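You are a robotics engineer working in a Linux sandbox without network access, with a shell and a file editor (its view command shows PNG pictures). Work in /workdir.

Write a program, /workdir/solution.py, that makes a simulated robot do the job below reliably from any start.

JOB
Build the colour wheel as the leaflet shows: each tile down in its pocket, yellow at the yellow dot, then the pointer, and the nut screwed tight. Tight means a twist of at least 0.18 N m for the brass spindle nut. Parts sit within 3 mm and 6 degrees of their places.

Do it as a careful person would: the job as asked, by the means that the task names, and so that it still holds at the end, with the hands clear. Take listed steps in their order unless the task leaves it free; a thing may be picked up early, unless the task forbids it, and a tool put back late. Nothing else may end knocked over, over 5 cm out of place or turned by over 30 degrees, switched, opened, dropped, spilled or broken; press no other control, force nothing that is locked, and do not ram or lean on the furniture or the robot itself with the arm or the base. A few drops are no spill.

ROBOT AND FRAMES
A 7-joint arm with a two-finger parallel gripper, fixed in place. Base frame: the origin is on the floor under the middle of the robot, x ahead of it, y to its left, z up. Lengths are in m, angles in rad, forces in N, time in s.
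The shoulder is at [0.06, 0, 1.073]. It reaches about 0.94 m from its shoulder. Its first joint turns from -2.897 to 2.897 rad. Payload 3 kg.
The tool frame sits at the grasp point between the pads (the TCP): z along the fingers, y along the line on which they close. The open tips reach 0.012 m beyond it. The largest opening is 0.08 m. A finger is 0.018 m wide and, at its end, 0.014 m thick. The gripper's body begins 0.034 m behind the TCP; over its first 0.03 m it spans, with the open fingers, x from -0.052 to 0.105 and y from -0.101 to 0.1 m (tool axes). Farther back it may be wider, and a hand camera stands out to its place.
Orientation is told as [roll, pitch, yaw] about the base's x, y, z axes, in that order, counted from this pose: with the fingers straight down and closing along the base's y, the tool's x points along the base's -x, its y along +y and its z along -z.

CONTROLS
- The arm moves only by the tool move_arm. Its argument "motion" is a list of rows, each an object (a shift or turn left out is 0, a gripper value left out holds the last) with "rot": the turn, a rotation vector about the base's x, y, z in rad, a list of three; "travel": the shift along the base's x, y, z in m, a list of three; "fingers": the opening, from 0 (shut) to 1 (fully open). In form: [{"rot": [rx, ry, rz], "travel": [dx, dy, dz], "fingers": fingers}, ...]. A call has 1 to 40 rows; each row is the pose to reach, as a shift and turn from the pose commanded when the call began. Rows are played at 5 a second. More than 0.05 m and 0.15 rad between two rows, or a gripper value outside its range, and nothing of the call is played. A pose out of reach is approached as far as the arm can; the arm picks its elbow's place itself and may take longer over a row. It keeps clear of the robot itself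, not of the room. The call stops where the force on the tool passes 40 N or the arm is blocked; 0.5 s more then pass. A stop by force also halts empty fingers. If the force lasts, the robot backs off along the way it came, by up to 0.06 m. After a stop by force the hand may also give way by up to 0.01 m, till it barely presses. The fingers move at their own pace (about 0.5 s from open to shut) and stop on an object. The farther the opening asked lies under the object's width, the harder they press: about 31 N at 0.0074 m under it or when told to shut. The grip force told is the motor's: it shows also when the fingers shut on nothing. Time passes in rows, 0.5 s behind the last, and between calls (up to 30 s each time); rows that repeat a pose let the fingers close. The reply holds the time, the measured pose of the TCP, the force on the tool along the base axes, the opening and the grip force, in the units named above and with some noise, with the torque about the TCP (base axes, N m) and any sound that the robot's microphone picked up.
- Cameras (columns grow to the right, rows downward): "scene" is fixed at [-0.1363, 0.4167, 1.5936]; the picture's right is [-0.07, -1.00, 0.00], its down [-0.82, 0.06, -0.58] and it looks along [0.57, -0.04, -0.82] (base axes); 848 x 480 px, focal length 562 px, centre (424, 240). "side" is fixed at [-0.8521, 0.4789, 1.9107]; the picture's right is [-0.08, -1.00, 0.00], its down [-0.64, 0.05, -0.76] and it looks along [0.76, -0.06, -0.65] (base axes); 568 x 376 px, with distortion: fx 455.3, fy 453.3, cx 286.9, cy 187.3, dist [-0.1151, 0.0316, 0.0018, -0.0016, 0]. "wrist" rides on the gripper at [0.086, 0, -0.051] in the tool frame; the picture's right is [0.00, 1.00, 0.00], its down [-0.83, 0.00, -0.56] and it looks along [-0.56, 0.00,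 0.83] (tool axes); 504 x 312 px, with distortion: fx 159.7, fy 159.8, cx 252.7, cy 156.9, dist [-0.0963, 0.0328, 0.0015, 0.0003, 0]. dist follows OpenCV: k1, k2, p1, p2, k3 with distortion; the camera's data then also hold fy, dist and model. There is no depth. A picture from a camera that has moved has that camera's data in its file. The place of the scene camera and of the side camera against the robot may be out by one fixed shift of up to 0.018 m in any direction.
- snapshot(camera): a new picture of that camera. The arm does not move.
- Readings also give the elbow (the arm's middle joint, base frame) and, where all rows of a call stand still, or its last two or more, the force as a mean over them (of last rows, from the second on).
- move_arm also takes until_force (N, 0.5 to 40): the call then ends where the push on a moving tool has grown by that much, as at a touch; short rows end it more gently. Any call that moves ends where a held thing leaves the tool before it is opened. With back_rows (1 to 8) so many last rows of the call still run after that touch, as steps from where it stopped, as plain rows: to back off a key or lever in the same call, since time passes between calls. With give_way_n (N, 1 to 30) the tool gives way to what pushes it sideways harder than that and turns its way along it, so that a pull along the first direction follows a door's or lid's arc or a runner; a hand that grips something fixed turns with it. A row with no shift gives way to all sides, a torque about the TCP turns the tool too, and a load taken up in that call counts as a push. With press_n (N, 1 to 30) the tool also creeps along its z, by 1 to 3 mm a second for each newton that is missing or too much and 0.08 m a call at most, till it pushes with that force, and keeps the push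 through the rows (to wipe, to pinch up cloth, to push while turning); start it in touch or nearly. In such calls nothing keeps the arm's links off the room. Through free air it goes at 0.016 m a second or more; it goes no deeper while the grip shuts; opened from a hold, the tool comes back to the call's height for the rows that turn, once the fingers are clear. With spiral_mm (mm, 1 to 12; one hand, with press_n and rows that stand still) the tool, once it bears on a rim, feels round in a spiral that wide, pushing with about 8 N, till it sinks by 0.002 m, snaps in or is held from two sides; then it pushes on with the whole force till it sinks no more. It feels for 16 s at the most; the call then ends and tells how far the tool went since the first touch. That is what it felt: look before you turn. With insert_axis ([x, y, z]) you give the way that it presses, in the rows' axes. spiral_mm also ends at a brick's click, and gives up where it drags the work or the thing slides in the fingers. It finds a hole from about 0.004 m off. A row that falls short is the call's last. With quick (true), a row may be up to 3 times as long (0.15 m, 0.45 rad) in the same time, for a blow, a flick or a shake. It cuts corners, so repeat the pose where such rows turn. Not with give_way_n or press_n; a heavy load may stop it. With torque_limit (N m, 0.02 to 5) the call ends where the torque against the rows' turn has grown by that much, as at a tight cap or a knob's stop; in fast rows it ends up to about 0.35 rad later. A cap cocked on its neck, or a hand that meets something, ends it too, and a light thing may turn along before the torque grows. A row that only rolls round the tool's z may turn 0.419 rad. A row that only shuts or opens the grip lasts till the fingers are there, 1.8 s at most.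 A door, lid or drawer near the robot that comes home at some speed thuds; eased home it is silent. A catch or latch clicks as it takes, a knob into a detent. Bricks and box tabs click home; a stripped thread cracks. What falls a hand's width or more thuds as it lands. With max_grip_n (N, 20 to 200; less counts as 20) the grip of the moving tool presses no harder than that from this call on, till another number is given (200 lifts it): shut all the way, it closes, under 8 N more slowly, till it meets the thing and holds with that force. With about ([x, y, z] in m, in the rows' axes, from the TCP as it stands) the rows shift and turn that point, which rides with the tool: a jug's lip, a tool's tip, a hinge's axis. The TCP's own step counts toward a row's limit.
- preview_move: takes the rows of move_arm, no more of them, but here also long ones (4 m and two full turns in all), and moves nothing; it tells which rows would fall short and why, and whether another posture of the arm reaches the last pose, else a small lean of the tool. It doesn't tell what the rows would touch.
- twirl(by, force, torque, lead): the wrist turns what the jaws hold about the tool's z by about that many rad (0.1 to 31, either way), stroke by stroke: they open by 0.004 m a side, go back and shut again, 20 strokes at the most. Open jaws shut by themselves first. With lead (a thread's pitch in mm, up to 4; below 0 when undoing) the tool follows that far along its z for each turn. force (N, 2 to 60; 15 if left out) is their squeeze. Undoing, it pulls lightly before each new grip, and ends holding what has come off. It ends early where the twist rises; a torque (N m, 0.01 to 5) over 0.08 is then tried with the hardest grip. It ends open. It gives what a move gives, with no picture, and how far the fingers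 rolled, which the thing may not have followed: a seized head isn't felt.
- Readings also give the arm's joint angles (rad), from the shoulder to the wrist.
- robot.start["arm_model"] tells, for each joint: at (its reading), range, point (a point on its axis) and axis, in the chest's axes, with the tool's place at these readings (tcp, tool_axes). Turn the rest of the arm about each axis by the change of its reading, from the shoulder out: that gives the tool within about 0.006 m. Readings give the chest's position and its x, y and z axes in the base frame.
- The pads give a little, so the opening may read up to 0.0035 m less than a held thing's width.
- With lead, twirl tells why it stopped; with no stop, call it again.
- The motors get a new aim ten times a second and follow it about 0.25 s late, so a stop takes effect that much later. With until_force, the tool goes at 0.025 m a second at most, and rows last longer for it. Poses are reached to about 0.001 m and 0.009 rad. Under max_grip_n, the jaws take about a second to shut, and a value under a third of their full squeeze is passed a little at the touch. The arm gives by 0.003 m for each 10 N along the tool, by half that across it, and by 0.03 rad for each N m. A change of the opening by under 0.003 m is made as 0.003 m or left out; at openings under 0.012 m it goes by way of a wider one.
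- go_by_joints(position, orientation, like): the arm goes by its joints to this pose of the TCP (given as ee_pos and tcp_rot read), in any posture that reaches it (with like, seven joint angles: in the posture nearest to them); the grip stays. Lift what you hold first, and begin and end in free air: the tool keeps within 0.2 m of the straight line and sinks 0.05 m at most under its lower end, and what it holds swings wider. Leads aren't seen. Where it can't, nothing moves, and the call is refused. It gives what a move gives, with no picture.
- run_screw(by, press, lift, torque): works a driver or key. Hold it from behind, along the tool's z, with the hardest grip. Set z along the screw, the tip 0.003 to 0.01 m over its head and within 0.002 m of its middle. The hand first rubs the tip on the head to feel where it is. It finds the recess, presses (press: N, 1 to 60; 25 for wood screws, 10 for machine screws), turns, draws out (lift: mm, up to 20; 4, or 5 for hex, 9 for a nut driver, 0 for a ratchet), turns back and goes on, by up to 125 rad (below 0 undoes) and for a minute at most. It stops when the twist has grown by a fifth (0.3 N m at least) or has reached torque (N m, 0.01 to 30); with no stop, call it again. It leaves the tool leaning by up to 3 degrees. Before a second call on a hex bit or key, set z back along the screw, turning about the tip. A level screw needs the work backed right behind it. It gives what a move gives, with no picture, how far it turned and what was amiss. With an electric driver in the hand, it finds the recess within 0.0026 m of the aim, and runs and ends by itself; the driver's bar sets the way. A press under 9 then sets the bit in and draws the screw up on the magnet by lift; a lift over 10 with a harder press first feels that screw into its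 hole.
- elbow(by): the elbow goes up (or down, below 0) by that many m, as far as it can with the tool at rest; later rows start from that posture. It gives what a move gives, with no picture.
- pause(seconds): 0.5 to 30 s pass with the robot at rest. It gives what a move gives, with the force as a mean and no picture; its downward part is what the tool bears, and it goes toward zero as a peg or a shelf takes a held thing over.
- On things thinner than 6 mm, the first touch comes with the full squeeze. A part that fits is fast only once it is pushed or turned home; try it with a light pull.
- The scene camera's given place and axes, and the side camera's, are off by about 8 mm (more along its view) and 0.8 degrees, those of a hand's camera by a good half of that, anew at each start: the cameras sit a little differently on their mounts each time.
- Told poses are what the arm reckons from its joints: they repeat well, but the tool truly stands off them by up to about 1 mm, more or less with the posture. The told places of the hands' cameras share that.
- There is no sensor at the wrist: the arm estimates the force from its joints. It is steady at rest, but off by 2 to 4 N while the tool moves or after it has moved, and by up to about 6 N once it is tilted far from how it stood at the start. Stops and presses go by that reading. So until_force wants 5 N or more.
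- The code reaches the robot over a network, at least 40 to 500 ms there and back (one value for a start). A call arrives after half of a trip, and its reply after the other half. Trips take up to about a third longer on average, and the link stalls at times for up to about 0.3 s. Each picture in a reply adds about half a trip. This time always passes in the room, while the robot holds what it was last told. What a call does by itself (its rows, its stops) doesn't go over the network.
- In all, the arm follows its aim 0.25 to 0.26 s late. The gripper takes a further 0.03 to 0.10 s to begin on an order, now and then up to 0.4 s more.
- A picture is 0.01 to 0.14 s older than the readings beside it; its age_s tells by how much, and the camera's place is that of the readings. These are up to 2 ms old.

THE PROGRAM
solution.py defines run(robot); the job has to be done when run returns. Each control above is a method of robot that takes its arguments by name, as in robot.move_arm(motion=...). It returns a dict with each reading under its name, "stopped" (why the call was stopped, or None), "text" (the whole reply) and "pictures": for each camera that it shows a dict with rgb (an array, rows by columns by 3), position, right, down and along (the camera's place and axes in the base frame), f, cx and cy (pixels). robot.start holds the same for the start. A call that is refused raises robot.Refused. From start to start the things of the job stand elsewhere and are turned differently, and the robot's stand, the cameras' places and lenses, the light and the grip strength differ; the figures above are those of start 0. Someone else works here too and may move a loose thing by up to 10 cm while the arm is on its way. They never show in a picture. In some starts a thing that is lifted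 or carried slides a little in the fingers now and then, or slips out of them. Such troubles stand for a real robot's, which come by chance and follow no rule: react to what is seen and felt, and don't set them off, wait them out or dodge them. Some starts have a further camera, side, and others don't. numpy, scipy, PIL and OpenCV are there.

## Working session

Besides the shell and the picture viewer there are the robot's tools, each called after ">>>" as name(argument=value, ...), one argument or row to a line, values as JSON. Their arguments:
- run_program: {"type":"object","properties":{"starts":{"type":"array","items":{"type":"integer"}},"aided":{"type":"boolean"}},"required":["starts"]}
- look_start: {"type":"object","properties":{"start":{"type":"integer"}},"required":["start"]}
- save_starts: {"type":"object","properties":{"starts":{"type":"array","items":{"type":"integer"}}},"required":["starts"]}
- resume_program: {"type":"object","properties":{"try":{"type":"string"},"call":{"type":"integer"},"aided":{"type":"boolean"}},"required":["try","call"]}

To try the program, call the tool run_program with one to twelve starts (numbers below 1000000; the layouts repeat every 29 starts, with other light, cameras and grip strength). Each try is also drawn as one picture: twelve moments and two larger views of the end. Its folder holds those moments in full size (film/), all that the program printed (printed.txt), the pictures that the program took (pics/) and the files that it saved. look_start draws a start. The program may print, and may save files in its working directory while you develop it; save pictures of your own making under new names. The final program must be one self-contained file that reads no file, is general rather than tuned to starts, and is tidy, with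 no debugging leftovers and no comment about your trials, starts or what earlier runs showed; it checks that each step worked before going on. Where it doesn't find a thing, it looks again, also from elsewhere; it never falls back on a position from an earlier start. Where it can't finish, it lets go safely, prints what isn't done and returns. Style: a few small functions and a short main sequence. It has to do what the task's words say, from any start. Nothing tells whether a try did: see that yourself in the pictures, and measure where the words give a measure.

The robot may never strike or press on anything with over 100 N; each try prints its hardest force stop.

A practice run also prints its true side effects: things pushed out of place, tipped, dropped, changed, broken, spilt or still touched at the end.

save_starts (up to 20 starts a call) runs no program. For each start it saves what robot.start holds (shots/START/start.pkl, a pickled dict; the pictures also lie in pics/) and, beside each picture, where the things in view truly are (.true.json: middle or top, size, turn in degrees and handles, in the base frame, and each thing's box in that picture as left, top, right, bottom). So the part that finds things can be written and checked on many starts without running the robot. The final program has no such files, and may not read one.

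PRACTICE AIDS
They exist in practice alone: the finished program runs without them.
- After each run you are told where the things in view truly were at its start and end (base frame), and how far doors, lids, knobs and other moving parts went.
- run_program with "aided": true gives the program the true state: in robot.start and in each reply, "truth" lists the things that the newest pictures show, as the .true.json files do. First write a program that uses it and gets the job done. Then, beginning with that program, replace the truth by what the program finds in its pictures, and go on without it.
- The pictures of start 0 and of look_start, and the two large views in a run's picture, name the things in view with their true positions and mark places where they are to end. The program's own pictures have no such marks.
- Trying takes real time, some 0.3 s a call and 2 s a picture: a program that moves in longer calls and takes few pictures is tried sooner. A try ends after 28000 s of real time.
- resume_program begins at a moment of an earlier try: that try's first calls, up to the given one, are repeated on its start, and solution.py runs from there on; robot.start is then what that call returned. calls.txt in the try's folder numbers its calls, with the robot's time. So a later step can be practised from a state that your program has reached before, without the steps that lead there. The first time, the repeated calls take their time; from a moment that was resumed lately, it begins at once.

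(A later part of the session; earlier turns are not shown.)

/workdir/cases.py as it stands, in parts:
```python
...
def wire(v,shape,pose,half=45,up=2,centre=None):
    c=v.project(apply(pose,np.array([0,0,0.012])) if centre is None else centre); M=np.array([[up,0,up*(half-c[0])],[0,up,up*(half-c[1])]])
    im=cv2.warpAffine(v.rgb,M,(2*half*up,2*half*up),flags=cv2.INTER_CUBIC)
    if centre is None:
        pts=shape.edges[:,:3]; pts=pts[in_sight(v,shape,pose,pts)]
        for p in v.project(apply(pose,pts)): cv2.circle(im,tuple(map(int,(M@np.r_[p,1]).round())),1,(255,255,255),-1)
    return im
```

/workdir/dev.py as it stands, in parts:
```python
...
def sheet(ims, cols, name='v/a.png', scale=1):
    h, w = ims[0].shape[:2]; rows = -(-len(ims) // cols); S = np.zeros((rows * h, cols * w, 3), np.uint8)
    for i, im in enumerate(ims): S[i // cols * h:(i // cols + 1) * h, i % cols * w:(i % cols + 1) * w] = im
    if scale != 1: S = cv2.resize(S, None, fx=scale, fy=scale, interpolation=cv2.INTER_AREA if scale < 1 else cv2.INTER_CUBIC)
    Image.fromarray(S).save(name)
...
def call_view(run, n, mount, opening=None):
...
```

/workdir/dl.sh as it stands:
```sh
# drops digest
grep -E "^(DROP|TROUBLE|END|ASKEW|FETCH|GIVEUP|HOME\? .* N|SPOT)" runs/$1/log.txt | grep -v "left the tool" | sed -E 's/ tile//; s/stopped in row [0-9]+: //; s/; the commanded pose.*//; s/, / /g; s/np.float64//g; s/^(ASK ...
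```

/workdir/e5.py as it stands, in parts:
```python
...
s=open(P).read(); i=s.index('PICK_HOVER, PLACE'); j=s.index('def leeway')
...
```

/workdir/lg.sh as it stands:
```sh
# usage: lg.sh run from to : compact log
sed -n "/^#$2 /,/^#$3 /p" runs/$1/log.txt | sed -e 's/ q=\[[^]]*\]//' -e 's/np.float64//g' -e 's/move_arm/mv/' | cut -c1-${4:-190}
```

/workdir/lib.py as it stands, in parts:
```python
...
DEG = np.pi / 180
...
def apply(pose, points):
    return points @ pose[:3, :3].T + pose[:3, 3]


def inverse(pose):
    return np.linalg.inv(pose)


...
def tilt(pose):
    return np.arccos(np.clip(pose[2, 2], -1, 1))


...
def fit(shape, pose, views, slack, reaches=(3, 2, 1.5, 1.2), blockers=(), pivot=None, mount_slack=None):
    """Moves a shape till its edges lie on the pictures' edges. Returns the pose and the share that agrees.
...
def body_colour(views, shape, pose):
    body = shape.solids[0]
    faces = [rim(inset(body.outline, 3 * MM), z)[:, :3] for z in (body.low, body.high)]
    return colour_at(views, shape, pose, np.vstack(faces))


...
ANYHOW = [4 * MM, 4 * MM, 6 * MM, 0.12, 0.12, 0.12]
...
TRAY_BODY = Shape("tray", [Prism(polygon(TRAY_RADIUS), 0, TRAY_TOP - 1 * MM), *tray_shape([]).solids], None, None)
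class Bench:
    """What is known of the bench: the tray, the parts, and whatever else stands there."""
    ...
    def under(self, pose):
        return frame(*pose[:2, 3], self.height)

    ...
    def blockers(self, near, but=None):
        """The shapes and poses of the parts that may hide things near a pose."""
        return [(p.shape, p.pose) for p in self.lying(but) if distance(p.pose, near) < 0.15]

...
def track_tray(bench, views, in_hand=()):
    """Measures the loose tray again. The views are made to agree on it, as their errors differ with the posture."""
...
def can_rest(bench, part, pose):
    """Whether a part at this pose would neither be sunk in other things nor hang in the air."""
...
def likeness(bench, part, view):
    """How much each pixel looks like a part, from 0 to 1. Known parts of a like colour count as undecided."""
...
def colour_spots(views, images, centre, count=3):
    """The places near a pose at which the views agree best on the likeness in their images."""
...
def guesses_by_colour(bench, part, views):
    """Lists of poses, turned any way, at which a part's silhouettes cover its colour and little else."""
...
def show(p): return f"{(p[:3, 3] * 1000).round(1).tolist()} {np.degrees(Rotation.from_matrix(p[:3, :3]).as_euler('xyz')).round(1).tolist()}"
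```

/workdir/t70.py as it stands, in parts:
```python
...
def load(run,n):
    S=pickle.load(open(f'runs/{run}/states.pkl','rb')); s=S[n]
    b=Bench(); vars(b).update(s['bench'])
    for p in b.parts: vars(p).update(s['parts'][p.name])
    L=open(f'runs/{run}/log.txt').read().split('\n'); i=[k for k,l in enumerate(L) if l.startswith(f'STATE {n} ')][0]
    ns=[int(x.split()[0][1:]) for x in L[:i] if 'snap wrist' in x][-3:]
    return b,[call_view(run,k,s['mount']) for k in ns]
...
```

>>> run_program(
  starts=[30,31,32,33],
)

```text
start 30: the program ran to its end; ended at 1087 s after 516 calls; force stops 0; side effects: none; picture: runs/023_start30/film.png
truly, at the start (base frame, m): yellow ring tile middle [0.312, 0.558, 0.754], turned -60.0 degrees; amber ring tile middle [0.468, 0.614, 0.754], turned -50.0 degrees; orange ring tile middle [0.261, 0.505, 0.754], turned -11.0 degrees; vermilion ring tile middle [0.422, 0.561, 0.754], turned -3.0 degrees; red ring tile middle [0.326, 0.777, 0.754], turned -5.0 degrees; magenta ring tile middle [0.365, 0.515, 0.754], turned -142.0 degrees; violet ring tile middle [0.306, 0.656, 0.754], turned -49.0 degrees; indigo ring tile middle [0.321, 0.444, 0.754], turned -23.0 degrees; blue ring tile middle [0.489, 0.735, 0.754], turned -103.0 degrees; teal ring tile middle [0.238, 0.718, 0.754], turned 103.0 degrees; green ring tile middle [0.17, 0.598, 0.754], turned -158.0 degrees; lime ring tile middle [0.368, 0.614, 0.754], turned -46.0 degrees; yellow kite tile middle [0.636, 0.248, 0.754], turned -47.0 degrees; orange triangle tile middle [0.814, 0.174, 0.754], turned -75.0 degrees; red kite tile middle [0.71, 0.297, 0.754], turned -18.0 degrees; violet triangle tile middle [0.65, 0.086, 0.754], turned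 -50.0 degrees
truly, at the end (base frame, m): yellow ring tile middle [0.608, 0.466, 0.776], turned -44.0 degrees; amber ring tile middle [0.632, 0.425, 0.776], turned -75.0 degrees; orange ring tile middle [0.632, 0.378, 0.776], turned -104.0 degrees; vermilion ring tile middle [0.609, 0.336, 0.776], turned -134.0 degrees; red ring tile middle [0.569, 0.312, 0.776], turned -164.0 degrees; magenta ring tile middle [0.521, 0.311, 0.776], turned 166.0 degrees; violet ring tile middle [0.48, 0.334, 0.776], turned 136.0 degrees; indigo ring tile middle [0.455, 0.375, 0.776], turned 106.0 degrees; blue ring tile middle [0.455, 0.423, 0.776], turned 76.0 degrees; teal ring tile middle [0.478, 0.464, 0.776], turned 46.0 degrees; green ring tile middle [0.519, 0.489, 0.776], turned 16.0 degrees; lime ring tile middle [0.566, 0.489, 0.776], turned -14.0 degrees; yellow kite tile middle [0.568, 0.427, 0.776], turned -44.0 degrees; orange triangle tile middle [0.594, 0.388, 0.776], turned -104.0 degrees; red kite tile middle [0.553, 0.366, 0.776], turned -165.0 degrees; violet triangle tile middle [0.507, 0.362, 0.776], turned 136.0 degrees
the arm did not get there (the held thing left the tool); trying again
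the arm did not get there (the held thing left the tool); trying again
The colour wheel is built and the nut is tight.

start 31: the program ran to its end; ended at 1464 s after 673 calls; force stops 0; side effects: none; picture: runs/023_start31/film.png
truly, at the start (base frame, m): yellow ring tile middle [0.374, 0.303, 0.754], turned -78.0 degrees; amber ring tile middle [0.565, 0.307, 0.754], turned -55.0 degrees; orange ring tile middle [0.297, 0.253, 0.754], turned -45.0 degrees; vermilion ring tile middle [0.494, 0.283, 0.754], turned -51.0 degrees; red ring tile middle [0.607, 0.537, 0.754], turned 116.0 degrees; magenta ring tile middle [0.442, 0.23, 0.754], turned -47.0 degrees; violet ring tile middle [0.389, 0.452, 0.754], turned 97.0 degrees; indigo ring tile middle [0.392, 0.173, 0.754], turned 29.0 degrees; blue ring tile middle [0.509, 0.46, 0.754], turned -170.0 degrees; teal ring tile middle [0.311, 0.392, 0.754], turned 113.0 degrees; green ring tile middle [0.208, 0.369, 0.754], turned -6.0 degrees; lime ring tile middle [0.456, 0.36, 0.754], turned -43.0 degrees; yellow kite tile middle [0.726, -0.027, 0.754], turned -26.0 degrees; orange triangle tile middle [0.864, -0.106, 0.754], turned -42.0 degrees; red kite tile middle [0.814, 0.018, 0.754], turned -40.0 degrees; violet triangle tile middle [0.765, -0.222, 0.754], turned 137.0 degrees
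truly, at the end (base frame, m): yellow ring tile middle [0.681, 0.185, 0.776], turned -45.0 degrees; amber ring tile middle [0.705, 0.143, 0.776], turned -75.0 degrees; orange ring tile middle [0.705, 0.096, 0.776], turned -105.0 degrees; vermilion ring tile middle [0.681, 0.055, 0.776], turned -135.0 degrees; red ring tile middle [0.639, 0.031, 0.776], turned -165.0 degrees; magenta ring tile middle [0.592, 0.031, 0.776], turned 166.0 degrees; violet ring tile middle [0.551, 0.055, 0.776], turned 135.0 degrees; indigo ring tile middle [0.526, 0.096, 0.776], turned 105.0 degrees; blue ring tile middle [0.527, 0.144, 0.776], turned 75.0 degrees; teal ring tile middle [0.551, 0.185, 0.776], turned 45.0 degrees; green ring tile middle [0.593, 0.209, 0.776], turned 15.0 degrees; lime ring tile middle [0.641, 0.274, 0.754], turned -11.0 degrees; yellow kite tile middle [0.642, 0.145, 0.776], turned -45.0 degrees; orange triangle tile middle [0.667, 0.106, 0.776], turned -105.0 degrees; red kite tile middle [0.625, 0.085, 0.776], turned -165.0 degrees; violet triangle tile middle [0.579, 0.082, 0.776], turned 135.0 degrees
the arm did not get there (the held thing left the tool); trying again
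the arm did not get there (stopped in row 7: the held thing left the tool; the commanded pose is now the measured one); trying again
the arm did not get there (the held thing left the tool); trying again
the arm did not get there (stopped in row 4: the held thing left the tool; the commanded pose is now the measured one); trying again
the arm did not get there (the held thing left the tool); trying again
the lime ring tile was not found; trying again
the arm did not get there (the held thing left the tool); trying again
The colour wheel is built and the nut is tight.

start 32: the program ran to its end; ended at 1346 s after 711 calls; force stops 0; side effects: none; picture: runs/023_start32/film.png
truly, at the start (base frame, m): yellow ring tile middle [0.284, 0.454, 0.754], turned -55.0 degrees; amber ring tile middle [0.45, 0.499, 0.754], turned -45.0 degrees; orange ring tile middle [0.22, 0.419, 0.754], turned -53.0 degrees; vermilion ring tile middle [0.363, 0.483, 0.754], turned 37.0 degrees; red ring tile middle [0.442, 0.735, 0.754], turned 4.0 degrees; magenta ring tile middle [0.338, 0.373, 0.754], turned -64.0 degrees; violet ring tile middle [0.31, 0.657, 0.754], turned 104.0 degrees; indigo ring tile middle [0.286, 0.317, 0.754], turned 18.0 degrees; blue ring tile middle [0.487, 0.666, 0.754], turned 42.0 degrees; teal ring tile middle [0.213, 0.519, 0.754], turned -51.0 degrees; green ring tile middle [0.133, 0.49, 0.754], turned -157.0 degrees; lime ring tile middle [0.301, 0.549, 0.754], turned 123.0 degrees; yellow kite tile middle [0.631, 0.14, 0.754], turned -62.0 degrees; orange triangle tile middle [0.783, 0.079, 0.754], turned 29.0 degrees; red kite tile middle [0.714, 0.184, 0.754], turned -38.0 degrees; violet triangle tile middle [0.604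, -0.001, 0.754], turned 86.0 degrees
truly, at the end (base frame, m): yellow ring tile middle [0.574, 0.362, 0.776], turned -45.0 degrees; amber ring tile middle [0.598, 0.321, 0.776], turned -75.0 degrees; orange ring tile middle [0.598, 0.273, 0.776], turned -105.0 degrees; vermilion ring tile middle [0.574, 0.232, 0.776], turned -136.0 degrees; red ring tile middle [0.532, 0.208, 0.776], turned -165.0 degrees; magenta ring tile middle [0.485, 0.208, 0.776], turned 165.0 degrees; violet ring tile middle [0.444, 0.232, 0.776], turned 135.0 degrees; indigo ring tile middle [0.419, 0.273, 0.776], turned 105.0 degrees; blue ring tile middle [0.42, 0.321, 0.776], turned 75.0 degrees; teal ring tile middle [0.444, 0.362, 0.776], turned 45.0 degrees; green ring tile middle [0.485, 0.387, 0.776], turned 15.0 degrees; lime ring tile middle [0.533, 0.386, 0.776], turned -15.0 degrees; yellow kite tile middle [0.534, 0.323, 0.776], turned -45.0 degrees; orange triangle tile middle [0.56, 0.284, 0.776], turned -105.0 degrees; red kite tile middle [0.519, 0.263, 0.776], turned -165.0 degrees; violet triangle tile middle [0.471, 0.26, 0.776], turned 134.0 degrees
the blue kite tile has moved; trying again
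the blue kite tile has moved; trying again
the arm did not get there (the held thing left the tool); trying again
the arm did not get there (stopped in row 3: the held thing left the tool; the commanded pose is now the measured one); trying again
the arm did not get there (the held thing left the tool); trying again
the arm did not get there (the held thing left the tool); trying again
the arm did not get there (the held thing left the tool); trying again
the arm did not get there (the held thing left the tool); trying again
the hand met something on its way down to the nut; trying again
the nut was not found; trying again
the hand met something on its way down to the nut; trying again
the nut was not found; trying again
the hand met something on its way down to the nut; trying again
The colour wheel is built and the nut is tight.

start 33: the program ran to its end; ended at 1579 s after 759 calls; force stops 0; side effects: none; picture: runs/023_start33/film.png
truly, at the start (base frame, m): yellow ring tile middle [0.562, 0.239, 0.754], turned -76.0 degrees; amber ring tile middle [0.716, 0.163, 0.754], turned -71.0 degrees; orange ring tile middle [0.494, 0.233, 0.754], turned 4.0 degrees; vermilion ring tile middle [0.652, 0.119, 0.754], turned -96.0 degrees; red ring tile middle [0.89, 0.306, 0.754], turned -151.0 degrees; magenta ring tile middle [0.573, 0.155, 0.754], turned 91.0 degrees; violet ring tile middle [0.716, 0.348, 0.754], turned 71.0 degrees; indigo ring tile middle [0.498, 0.146, 0.754], turned -89.0 degrees; blue ring tile middle [0.755, 0.266, 0.754], turned -126.0 degrees; teal ring tile middle [0.603, 0.33, 0.754], turned 144.0 degrees; green ring tile middle [0.477, 0.317, 0.754], turned 87.0 degrees; lime ring tile middle [0.688,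 0.266, 0.754], turned -93.0 degrees; yellow kite tile middle [0.571, -0.23, 0.754], turned -80.0 degrees; orange triangle tile middle [0.631, -0.401, 0.754], turned 73.0 degrees; red kite tile middle [0.692, -0.238, 0.754], turned -69.0 degrees; violet triangle tile middle [0.521, -0.437, 0.754], turned 177.0 degrees
truly, at the end (base frame, m): yellow ring tile middle [0.71, -0.05, 0.776], turned -90.0 degrees; amber ring tile middle [0.698, -0.096, 0.776], turned -119.0 degrees; orange ring tile middle [0.663, -0.13, 0.776], turned -150.0 degrees; vermilion ring tile middle [0.617, -0.142, 0.776], turned 180.0 degrees; red ring tile middle [0.571, -0.129, 0.776], turned 150.0 degrees; magenta ring tile middle [0.537, -0.095, 0.776], turned 120.0 degrees; violet ring tile middle [0.526, -0.049, 0.776], turned 90.0 degrees; indigo ring tile middle [0.538, -0.003, 0.776], turned 60.0 degrees; blue ring tile middle [0.572, 0.03, 0.776], turned 30.0 degrees; teal ring tile middle [0.618, 0.042, 0.776], turned 0.0 degrees; green ring tile middle [0.665, 0.03, 0.776], turned -30.0 degrees; lime ring tile middle [0.698, -0.004, 0.776], turned -60.0 degrees; yellow kite tile middle [0.654, -0.05, 0.776], turned -89.0 degrees; orange triangle tile middle [0.644, -0.096, 0.776], turned -150.0 degrees; red kite tile middle [0.6, -0.081, 0.776], turned 150.0 degrees; violet triangle tile middle [0.564, -0.049, 0.776], turned 89.0 degrees
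the blue kite tile has moved; trying again
the arm did not get there (the held thing left the tool); trying again
the indigo ring tile does not seem to sit right; trying again
the teal ring tile has shifted in the fingers; trying again
the arm did not get there (the held thing left the tool); trying again
the arm did not get there (the held thing left the tool); trying again
the nut was not found; trying again
the hand met something on its way down to the nut; trying again
the nut was not found; trying again
the nut was not found; trying again
the nut was not found; trying again
the nut was not found; trying again
the nut was not found; trying again
The colour wheel is built and the nut is tight.
```

```bash
cd /workdir; for s in 30 31 32 33; do echo "== $s"; sh dl.sh 023_start$s 900; echo; done
```

```text
== 30
FETCH r=0.851 ('Grasp' 202 50 0 0.024 0) 6.2s | SPOT [405.4 682.5 740.1] [0.0 0.0 -9.9] 2.3s | FETCH pointer r=0.856 ('Grasp' 315 -30 0 0.024 0) 5.1s | SPOT [784.3 259.2 740.1] [0.0 0.0 96.1] 2.1s | 
DROP pointer at [28.6 -113.2 62.6] [0.1 -0.1 21.4] | HOME? pointer N 0.34 [0.3 -0.2 0.5] [-2.2 2.1 0.8] | 
DROP nut at [-91.8 -64.0 60.4] [-0.0 -0.0 -15.7] | HOME? nut N 0.41 [0.2 -0.2 -0.6] [0.3 1.6 0.0] | END real 918s cpu 184s | 

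== 31

DROP orange triangle at [24.2 -41.8 62.3] [0.0 -0.3 -59.8] | HOME? N 0.55 [-1.0 0.2 -1.5] [0.3 -1.8 -0.2] | ASKEW [21.2 -65.9 28.8] [0.1 -0.1 -54.6] 10s | FETCH r=0.623 ('Grasp' 188 0 0 0.016 0) 8.1s | SPOT [774.7 40.0 739.6] [0.0 0.0 -14.6] 2.5s | 
DROP indigo ring at [-88.4 76.7 42.5] [-0.1 -0.2 135.1] | HOME? N 0.65 [0.1 -0.3 -3.8] [0.1 1.6 0.1] | 
DROP lime ring at [80.7 46.5 62.5] [-0.1 0.2 30.0] | HOME? N 0.66 [-0.2 0.4 -3.5] [-0.7 1.5 -0.6] | ASKEW [116.5 83.8 22.2] [-179.8 51.9 -146.7] 10s | FETCH r=0.634 None 2.5s | FETCH r=0.571 ('Grasp' 300 0 0 0.016 0) 7.4s | SPOT [514.9 259.8 739.6] [0.0 0.0 113.2] 2.9s | ASKEW [116.4 84.2 22.5] [178.4 51.8 -147.6] 10s | FETCH r=0.634 None 2.2s | FETCH r=0.592 ('Grasp' 0 0 0 0.024 0) 0.2s | SPOT [574.9 299.8 739.6] [0.0 0.0 34.3] 0.2s | ASKEW [116.5 84.0 22.7] [179.1 51.8 -147.4] 10s | FETCH r=0.634 None 2.5s | FETCH r=0.596 ('Grasp' 0 0 0 0.024 0) 0.2s | SPOT [574.9 299.8 739.6] [0.0 0.0 33.6] 0.2s | T was not found | ASKEW [115.9 84.1 22.4] [179.7 51.6 -146.7] 10s | GIVEUP lime ring | FETCH pointer r=0.877 ('Grasp' 105 40 0.028 0.024 0) 3.9s | SPOT [815.0 -59.8 739.6] [0.0 0.0 75.2] 3.6s | 
DROP pointer at [4.8 -89.9 63.4] [-0.1 0.1 12.1] | HOME? pointer N 0.35 [-0.1 0.2 0.3] [1.3 -1.7 0.1] | ASKEW pointer [20.9 -143.1 13.6] [27.6 14.5 8.5] 35s | FETCH pointer r=0.671 ('Grasp' 300 -9 0 0.016 0) 6.1s | SPOT [774.8 0.1 739.6] [0.0 0.0 50.7] 3.6s | END real 1297s cpu 429s | 

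== 32
T has moved | T has moved | 
DROP orange ring at [34.7 106.4 62.4] [-0.3 0.3 -8.5] | HOME? N 0.56 [0.2 -0.1 -4.3] [0.1 0.1 -0.2] | ASKEW [31.0 187.7 22.1] [-179.7 52.7 20.8] 10s | FETCH r=0.565 ('BodyGrasp' 172 107 0 0.008 0.005) 3.6s | ASKEW [38.3 191.4 22.3] [-173.3 49.0 37.5] 10s | FETCH r=0.573 ('BodyGrasp' 172 121 0 0.008 0.005) 4.3s | SPOT [549.8 116.7 740.0] [0.0 0.0 -144.1] 2.2s | 
DROP violet ring at [-39.4 104.1 37.7] [0.2 0.1 171.8] | HOME? N 0.63 [-0.2 0.0 -3.4] [2.2 3.1 0.8] | 
DROP blue ring at [-46.8 80.7 62.4] [-0.1 0.0 120.3] | HOME? N 0.53 [0.1 0.1 -3.5] [-3.5 2.1 -0.6] | ASKEW [-32.7 95.3 28.7] [0.3 0.1 117.3] 11s | FETCH r=0.495 ('Grasp' 15 0 0 0.016 0) 7.5s | SPOT [389.0 416.6 740.0] [0.0 0.0 170.4] 2.1s | FETCH r=0.828 ('Grasp' 112 25 0 0.024 0) 12.4s | SPOT [408.9 676.7 740.0] [0.0 0.0 93.7] 2.2s | FETCH pointer r=0.843 ('Grasp' 22 -30 0.028 0.024 0) 5.5s | SPOT [809.2 156.8 740.0] [0.0 0.0 56.1] 2.1s | 
DROP pointer at [-0.1 -46.9 93.8] [-0.1 0.2 0.1] | HOME? pointer N 0.37 [-0.5 -0.3 -0.6] [-1.2 0.8 -0.5] | ASKEW pointer [1.3 -96.2 49.7] [-0.1 -0.0 -0.4] 18s | FETCH pointer r=0.567 ('Grasp' 337 0 0 0.016 0) 8.5s | SPOT [649.2 156.7 740.0] [0.0 0.0 35.6] 3.1s | 
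DROP nut at [0.2 0.2 110.3] [0.0 -0.2 0.2] | HOME? nut N 0.41 [-0.2 0.4 1.3] [0.7 -0.6 0.1] | ASKEW nut [-23.8 -25.3 42.8] [60.4 21.1 -106.6] 8s | FETCH nut r=0.521 ('Grasp' 105 33 0 0.016 0) 1.9s | TROUBLE the hand met something on its way down to the nut | HOME? nut N 0.40 [0.2 -0.2 1.9] [-0.7 -0.1 -0.1] | ASKEW nut None 23s | TROUBLE the nut was not found | HOME? nut N 0.42 [0.3 0.2 1.3] [-0.4 -0.6 0.1] | ASKEW nut [-23.6 -25.1 42.9] [58.7 -27.4 -79.7] 7s | FETCH nut r=0.521 ('Grasp' 52 33 0 0.016 0) 2.5s | TROUBLE the hand met something on its way down to the nut | HOME? nut N 0.39 [0.3 -0.2 1.8] [-0.6 0.3 -0.1] | TROUBLE the nut was not found | HOME? nut N 0.38 [-0.0 -0.3 1.5] [0.0 0.1 0.0] | ASKEW nut [-23.6 -25.0 42.8] [34.5 55.5 -144.6] 8s | FETCH nut r=0.521 ('Grasp' 150 32 0 0.016 0) 3.3s | TROUBLE the hand met something on its way down to the nut | GIVEUP nut | END real 1170s 

== 33
T has moved | 
DROP blue kite at [-100.3 -0.7 62.3] [-0.1 -0.1 -50.5] | HOME? N 0.73 [0.7 0.5 -3.5] [0.3 2.6 -0.5] | ASKEW [-104.0 -20.1 28.9] [-0.4 -0.4 -50.6] 10s | FETCH r=0.460 ('Grasp' 120 1 0 0.016 0) 6.8s | SPOT [499.0 -169.8 739.8] [0.0 0.0 -63.1] 2.4s | FETCH r=0.883 ('Grasp' 232 45 0 0.024 0) 3.9s | SPOT [778.5 249.7 739.8] [0.0 0.0 -62.8] 1.4s | HOME? N 0.73 [0.6 0.1 1.4] [2.0 -0.3 -0.3] | T does not seem to sit right | T has shifted in the fingers | SPOT [579.2 109.0 739.8] [0.0 0.0 120.4] 0.4s | FETCH pointer r=0.814 ('Grasp' 22 -30 0.028 0.024 0) 8.9s | SPOT [736.7 -329.3 739.8] [0.0 0.0 31.7] 1.7s | 
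DROP pointer at [50.3 -99.6 93.8] [-0.1 -0.1 29.4] | HOME? pointer N 0.31 [-0.4 0.0 0.7] [0.0 1.1 -1.4] | 
DROP nut at [-58.2 -24.8 59.7] [-0.1 0.1 4.8] | HOME? nut N 0.47 [0.3 -0.5 0.0] [-0.2 -0.3 -0.0] | ASKEW nut None 23s | TROUBLE the nut was not found | HOME? nut N 0.35 [0.0 0.1 2.0] [-1.4 -0.2 0.1] | ASKEW nut [184.0 -158.5 64.7] [-11.8 -73.1 -103.3] 23s | FETCH nut r=0.769 ('Grasp' 150 -35 0 0.008 0) 3.7s | TROUBLE the hand met something on its way down to the nut | ASKEW nut None 21s | TROUBLE the nut was not found | HOME? nut N 0.43 [0.0 0.3 2.0] [-0.6 -1.0 0.2] | TROUBLE the nut was not found | HOME? nut N 0.39 [-0.0 0.0 1.6] [-1.0 0.1 -0.0] | ASKEW nut None 25s | TROUBLE the nut was not found | HOME? nut N 0.37 [-0.0 0.2 2.2] [-0.6 -1.3 0.1] | ASKEW nut None 19s | TROUBLE the nut was not found | ASKEW nut None 20s | TROUBLE the nut was not found | GIVEUP nut | END real 1362s cpu 525s | 
```

```bash
cd /workdir; cat >> dev.py <<'E'
def state(run,n):
    S=pickle.load(open(f'runs/{run}/states.pkl','rb')); s=S[n]
    b=Bench(); vars(b).update(s['bench']); b.parts=[p for p in b.parts if p.name in s['parts']]
    for p in b.parts: vars(p).update(s['parts'][p.name])
    b.held=next((p for p in b.parts if p.name==s['held']),None)
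    return b,[p for p in b.parts if p.name==s['part']][0],s
def after(run,word,k=0):
    """state and three views after the k-th log line that starts with word"""
    L=open(f'runs/{run}/log.txt').read().split('\n'); i=[j for j,l in enumerate(L) if l.startswith(word)][k]
    ns=[int(x.split()[1]) for x in L[i:] if x.startswith('STATE')]; b,part,s=state(run,ns[0])
    return b,part,[call_view(run,int(x.split()[0][1:]),s['mount']) for x in [x for x in L[i:] if 'snap wrist' in x][:3]],ns
E
cat > t72.py <<'E'
from dev import *
ims=[]
for run,w in (('023_start31','DROP lime'),('023_start32','DROP nut'),('023_start33','DROP nut')):
    b,part,vs,ns=after(run,w); print(run,ns[:12]); ims+=[v.rgb for v in vs]
sheet(ims,3)
E
rm -f v/a.png; python3 t72.py
```

```text
023_start31 [413, 421, 433, 443, 456, 466, 479, 520, 537, 552, 568, 583]
023_start32 [583, 591, 596, 636, 643, 648, 690, 703]
023_start33 [510, 548, 555, 560, 602, 639, 678, 717]
```

View /workdir/v/a.png

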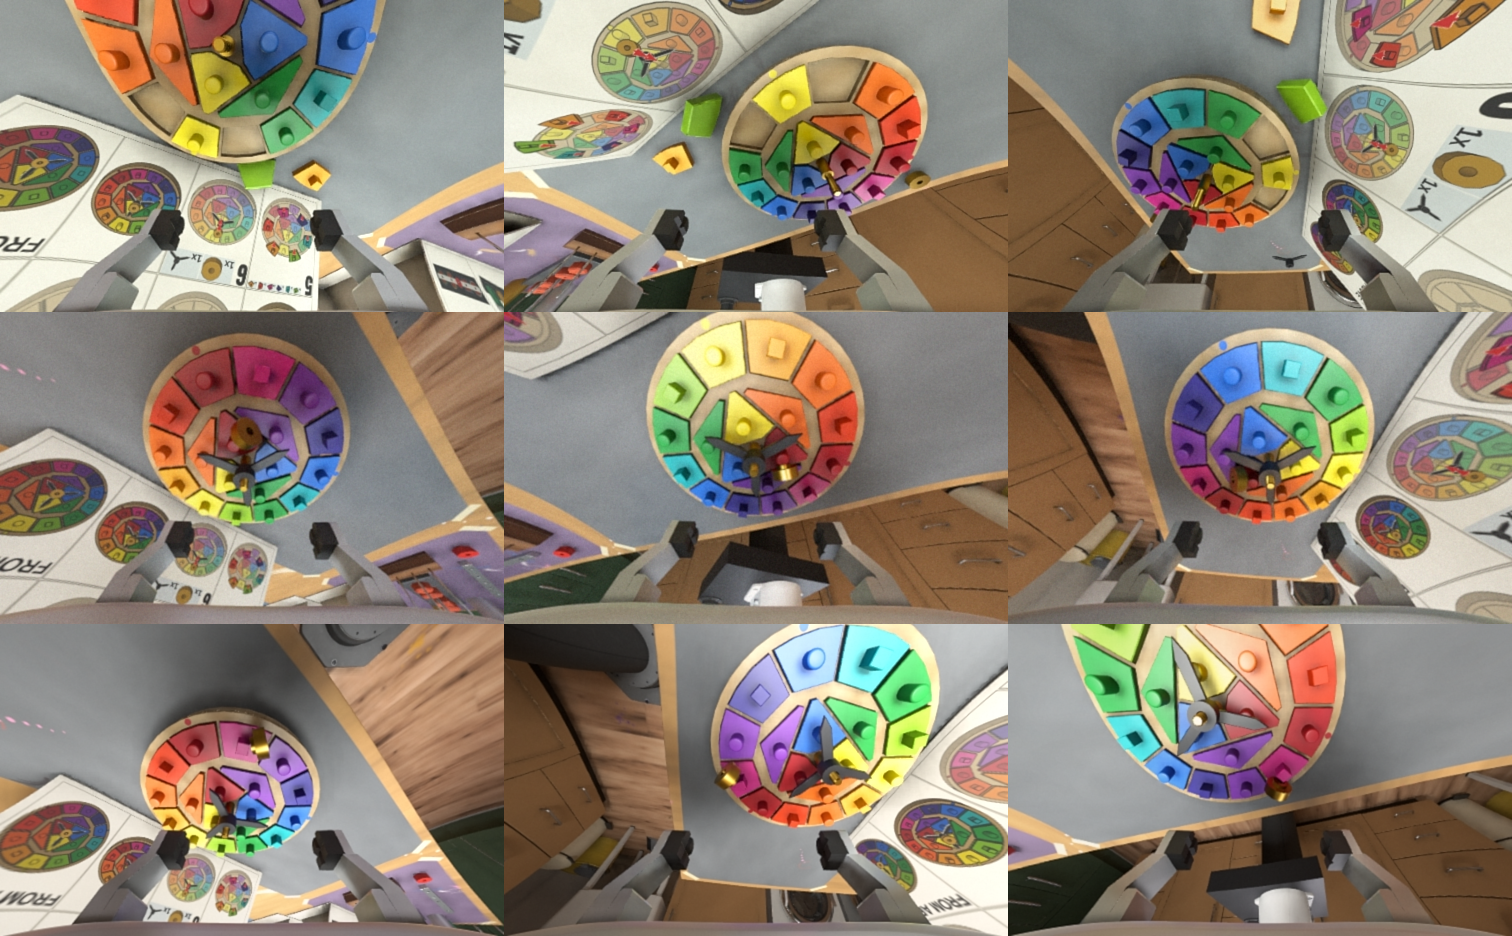

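```bash
cd /workdir; sh lg.sh 023_start32 591 597 200 | grep -v "^  fit"; sh lg.sh 023_start32 643 649 200| grep -v "^  fit"; cat > t73.py <<'E'
from cases import *
b,part,vs,ns=after('023_start33','DROP nut'); track_tray(b,vs)
images=[likeness(b,part,v) for v in vs]
print([((apply(inverse(b.tray),s))*1000).round().tolist() for s in colour_spots(vs,images,b.under(part.pose),5)])
bl=b.blockers(part.pose,part)+[(TRAY_BODY,b.tray)]; best=(0,None)
for gs in guesses_by_colour(b,part,vs):
    r=[fit(part.shape,g,vs,ANYHOW,(4,4,3,2,1.5,1.2),bl) for g in gs]; r.sort(key=lambda x:-x[1])
    for p,a in r[:3]: print(round(a,2),show(inverse(b.tray)@p),round(tilt(p)/DEG),can_rest(b,part,p),body_colour(vs,part.shape,p).round(2))
    if r[0][1]>best[0]: best=r[0][::-1]
    print()
p=best[1]
sheet([wire(v,part.shape,p,30,5) for v in vs]+[cv2.cvtColor(cv2.resize(np.uint8(im*255),(300,300)),cv2.COLOR_GRAY2RGB) for im in images],3)
E
rm -f v/a.png; python3 t73.py
```

```text
#591 snap wrist
HOME? nut N 0.41 [-0.2, 0.4, 1.3] [0.7, -0.6, 0.1]
ASKEW nut [-23.8, -25.3, 42.8] [60.4, 21.1, -106.6] 8s
STATE 591 nut try 3
FETCH nut r=0.521 ('Grasp', 105, 33, 0, 0.016, 0) 1.9s
#592 mv 14  t=1089.4 p=[0.5004, 0.2528, 0.8804] r=[0.153, -0.513, 0.548] F=[2.0, -1.4, -0.8] Tz=0.24 w=0.0439  
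#593 mv 1  t=1090.1 p=[0.5007, 0.2521, 0.8558] r=[0.159, -0.513, 0.544] F=[1.3, -1.5, 1.2] Tz=0.26 w=0.0439  
#594 mv 1 {'until_force': 8} t=1091.9 p=[0.5003, 0.252, 0.8253] r=[0.157, -0.513, 0.544] F=[2.7, -1.8, 0.0] Tz=0.35 w=0.0439  
#595 mv 1 {'until_force': 8} t=1093.7 p=[0.5005, 0.2519, 0.8055] r=[0.161, -0.511, 0.543] F=[1.4, -2.3, 1.3] Tz=0.2 w=0.0439 STOP stopped in row 1: the force on the tool changed by as much as was aske
TROUBLE the hand met something on its way down to the nut
#596 mv 3  t=1094.8 p=[0.5001, 0.2517, 0.8645] r=[0.157, -0.511, 0.543] F=[2.0, -0.5, -0.1] Tz=0.13 w=0.0439  
STATE 596 nut try 4
#597 mv 1  t=1095.8 p=[0.5, 0.2518, 0.8792] r=[0.155, -0.513, 0.545] F=[1.6, -1.4, -0.3] Tz=0.14 w=0.0799  
#643 snap wrist
HOME? nut N 0.42 [0.3, 0.2, 1.3] [-0.4, -0.6, 0.1]
ASKEW nut [-23.6, -25.1, 42.9] [58.7, -27.4, -79.7] 7s
STATE 643 nut try 6
FETCH nut r=0.521 ('Grasp', 52, 33, 0, 0.016, 0) 2.5s
#644 mv 14  t=1220.2 p=[0.5001, 0.2523, 0.8808] r=[0.103, -0.517, 0.592] F=[2.5, -1.7, -0.1] Tz=0.19 w=0.0439  
#645 mv 1  t=1220.9 p=[0.5005, 0.2524, 0.8567] r=[0.108, -0.517, 0.588] F=[1.4, -1.5, -1.2] Tz=0.25 w=0.0439  
#646 mv 1 {'until_force': 8} t=1222.7 p=[0.5007, 0.2523, 0.8258] r=[0.108, -0.515, 0.588] F=[1.0, -1.2, 0.6] Tz=0.3 w=0.0439  
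#647 mv 1 {'until_force': 8} t=1224.4 p=[0.5008, 0.2518, 0.8067] r=[0.11, -0.515, 0.587] F=[0.8, -2.9, 3.8] Tz=0.21 w=0.0439 STOP stopped in row 1: the force on the tool changed by as much as was aske
TROUBLE the hand met something on its way down to the nut
#648 mv 3  t=1225.6 p=[0.5001, 0.252, 0.8652] r=[0.107, -0.515, 0.586] F=[1.7, -1.2, -0.4] Tz=0.09 w=0.0439  
STATE 648 nut try 7
#649 mv 1  t=1227.0 p=[0.5002, 0.2523, 0.8792] r=[0.106, -0.515, 0.588] F=[0.8, -1.5, 0.3] Tz=0.11 w=0.0799  
[[-99.0, -37.0, 54.0], [123.0, -203.0, 60.0], [-238.0, -170.0, 66.0], [-237.0, -206.0, 66.0], [-181.0, -202.0, 66.0]]
0.94 [-88.1, -42.5, 48.2] [-85.9, -77.9, 51.8] 89 True [13.14  0.73  0.38]
0.92 [-88.1, -42.5, 48.2] [-88.8, -48.0, 54.8] 89 True [13.36  0.73  0.38]
0.91 [-104.9, -31.2, 48.3] [95.5, -81.6, 50.6] 91 True [12.38  0.74  0.38]

0.0 [128.6, -206.0, 72.2] [-123.1, -15.0, 90.9] 122 True [33.71  0.51  0.68]
0.0 [116.0, -205.6, 59.6] [-33.0, -52.3, -149.7] 59 True [33.18  0.51  0.68]
0.0 [114.0, -204.5, 59.8] [55.2, -15.8, 89.5] 57 True [33.56  0.51  0.68]

0.47 [-224.6, -153.7, 93.0] [-114.0, -52.0, 101.5] 105 False [42.09  0.75  0.35]
0.41 [-232.9, -165.6, 88.0] [-102.7, -30.0, 93.5] 101 False [41.91  0.76  0.35]
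0.4 [-252.5, -163.8, 83.7] [-73.5, -41.1, -102.1] 78 False [41.82  0.75  0.35]
```

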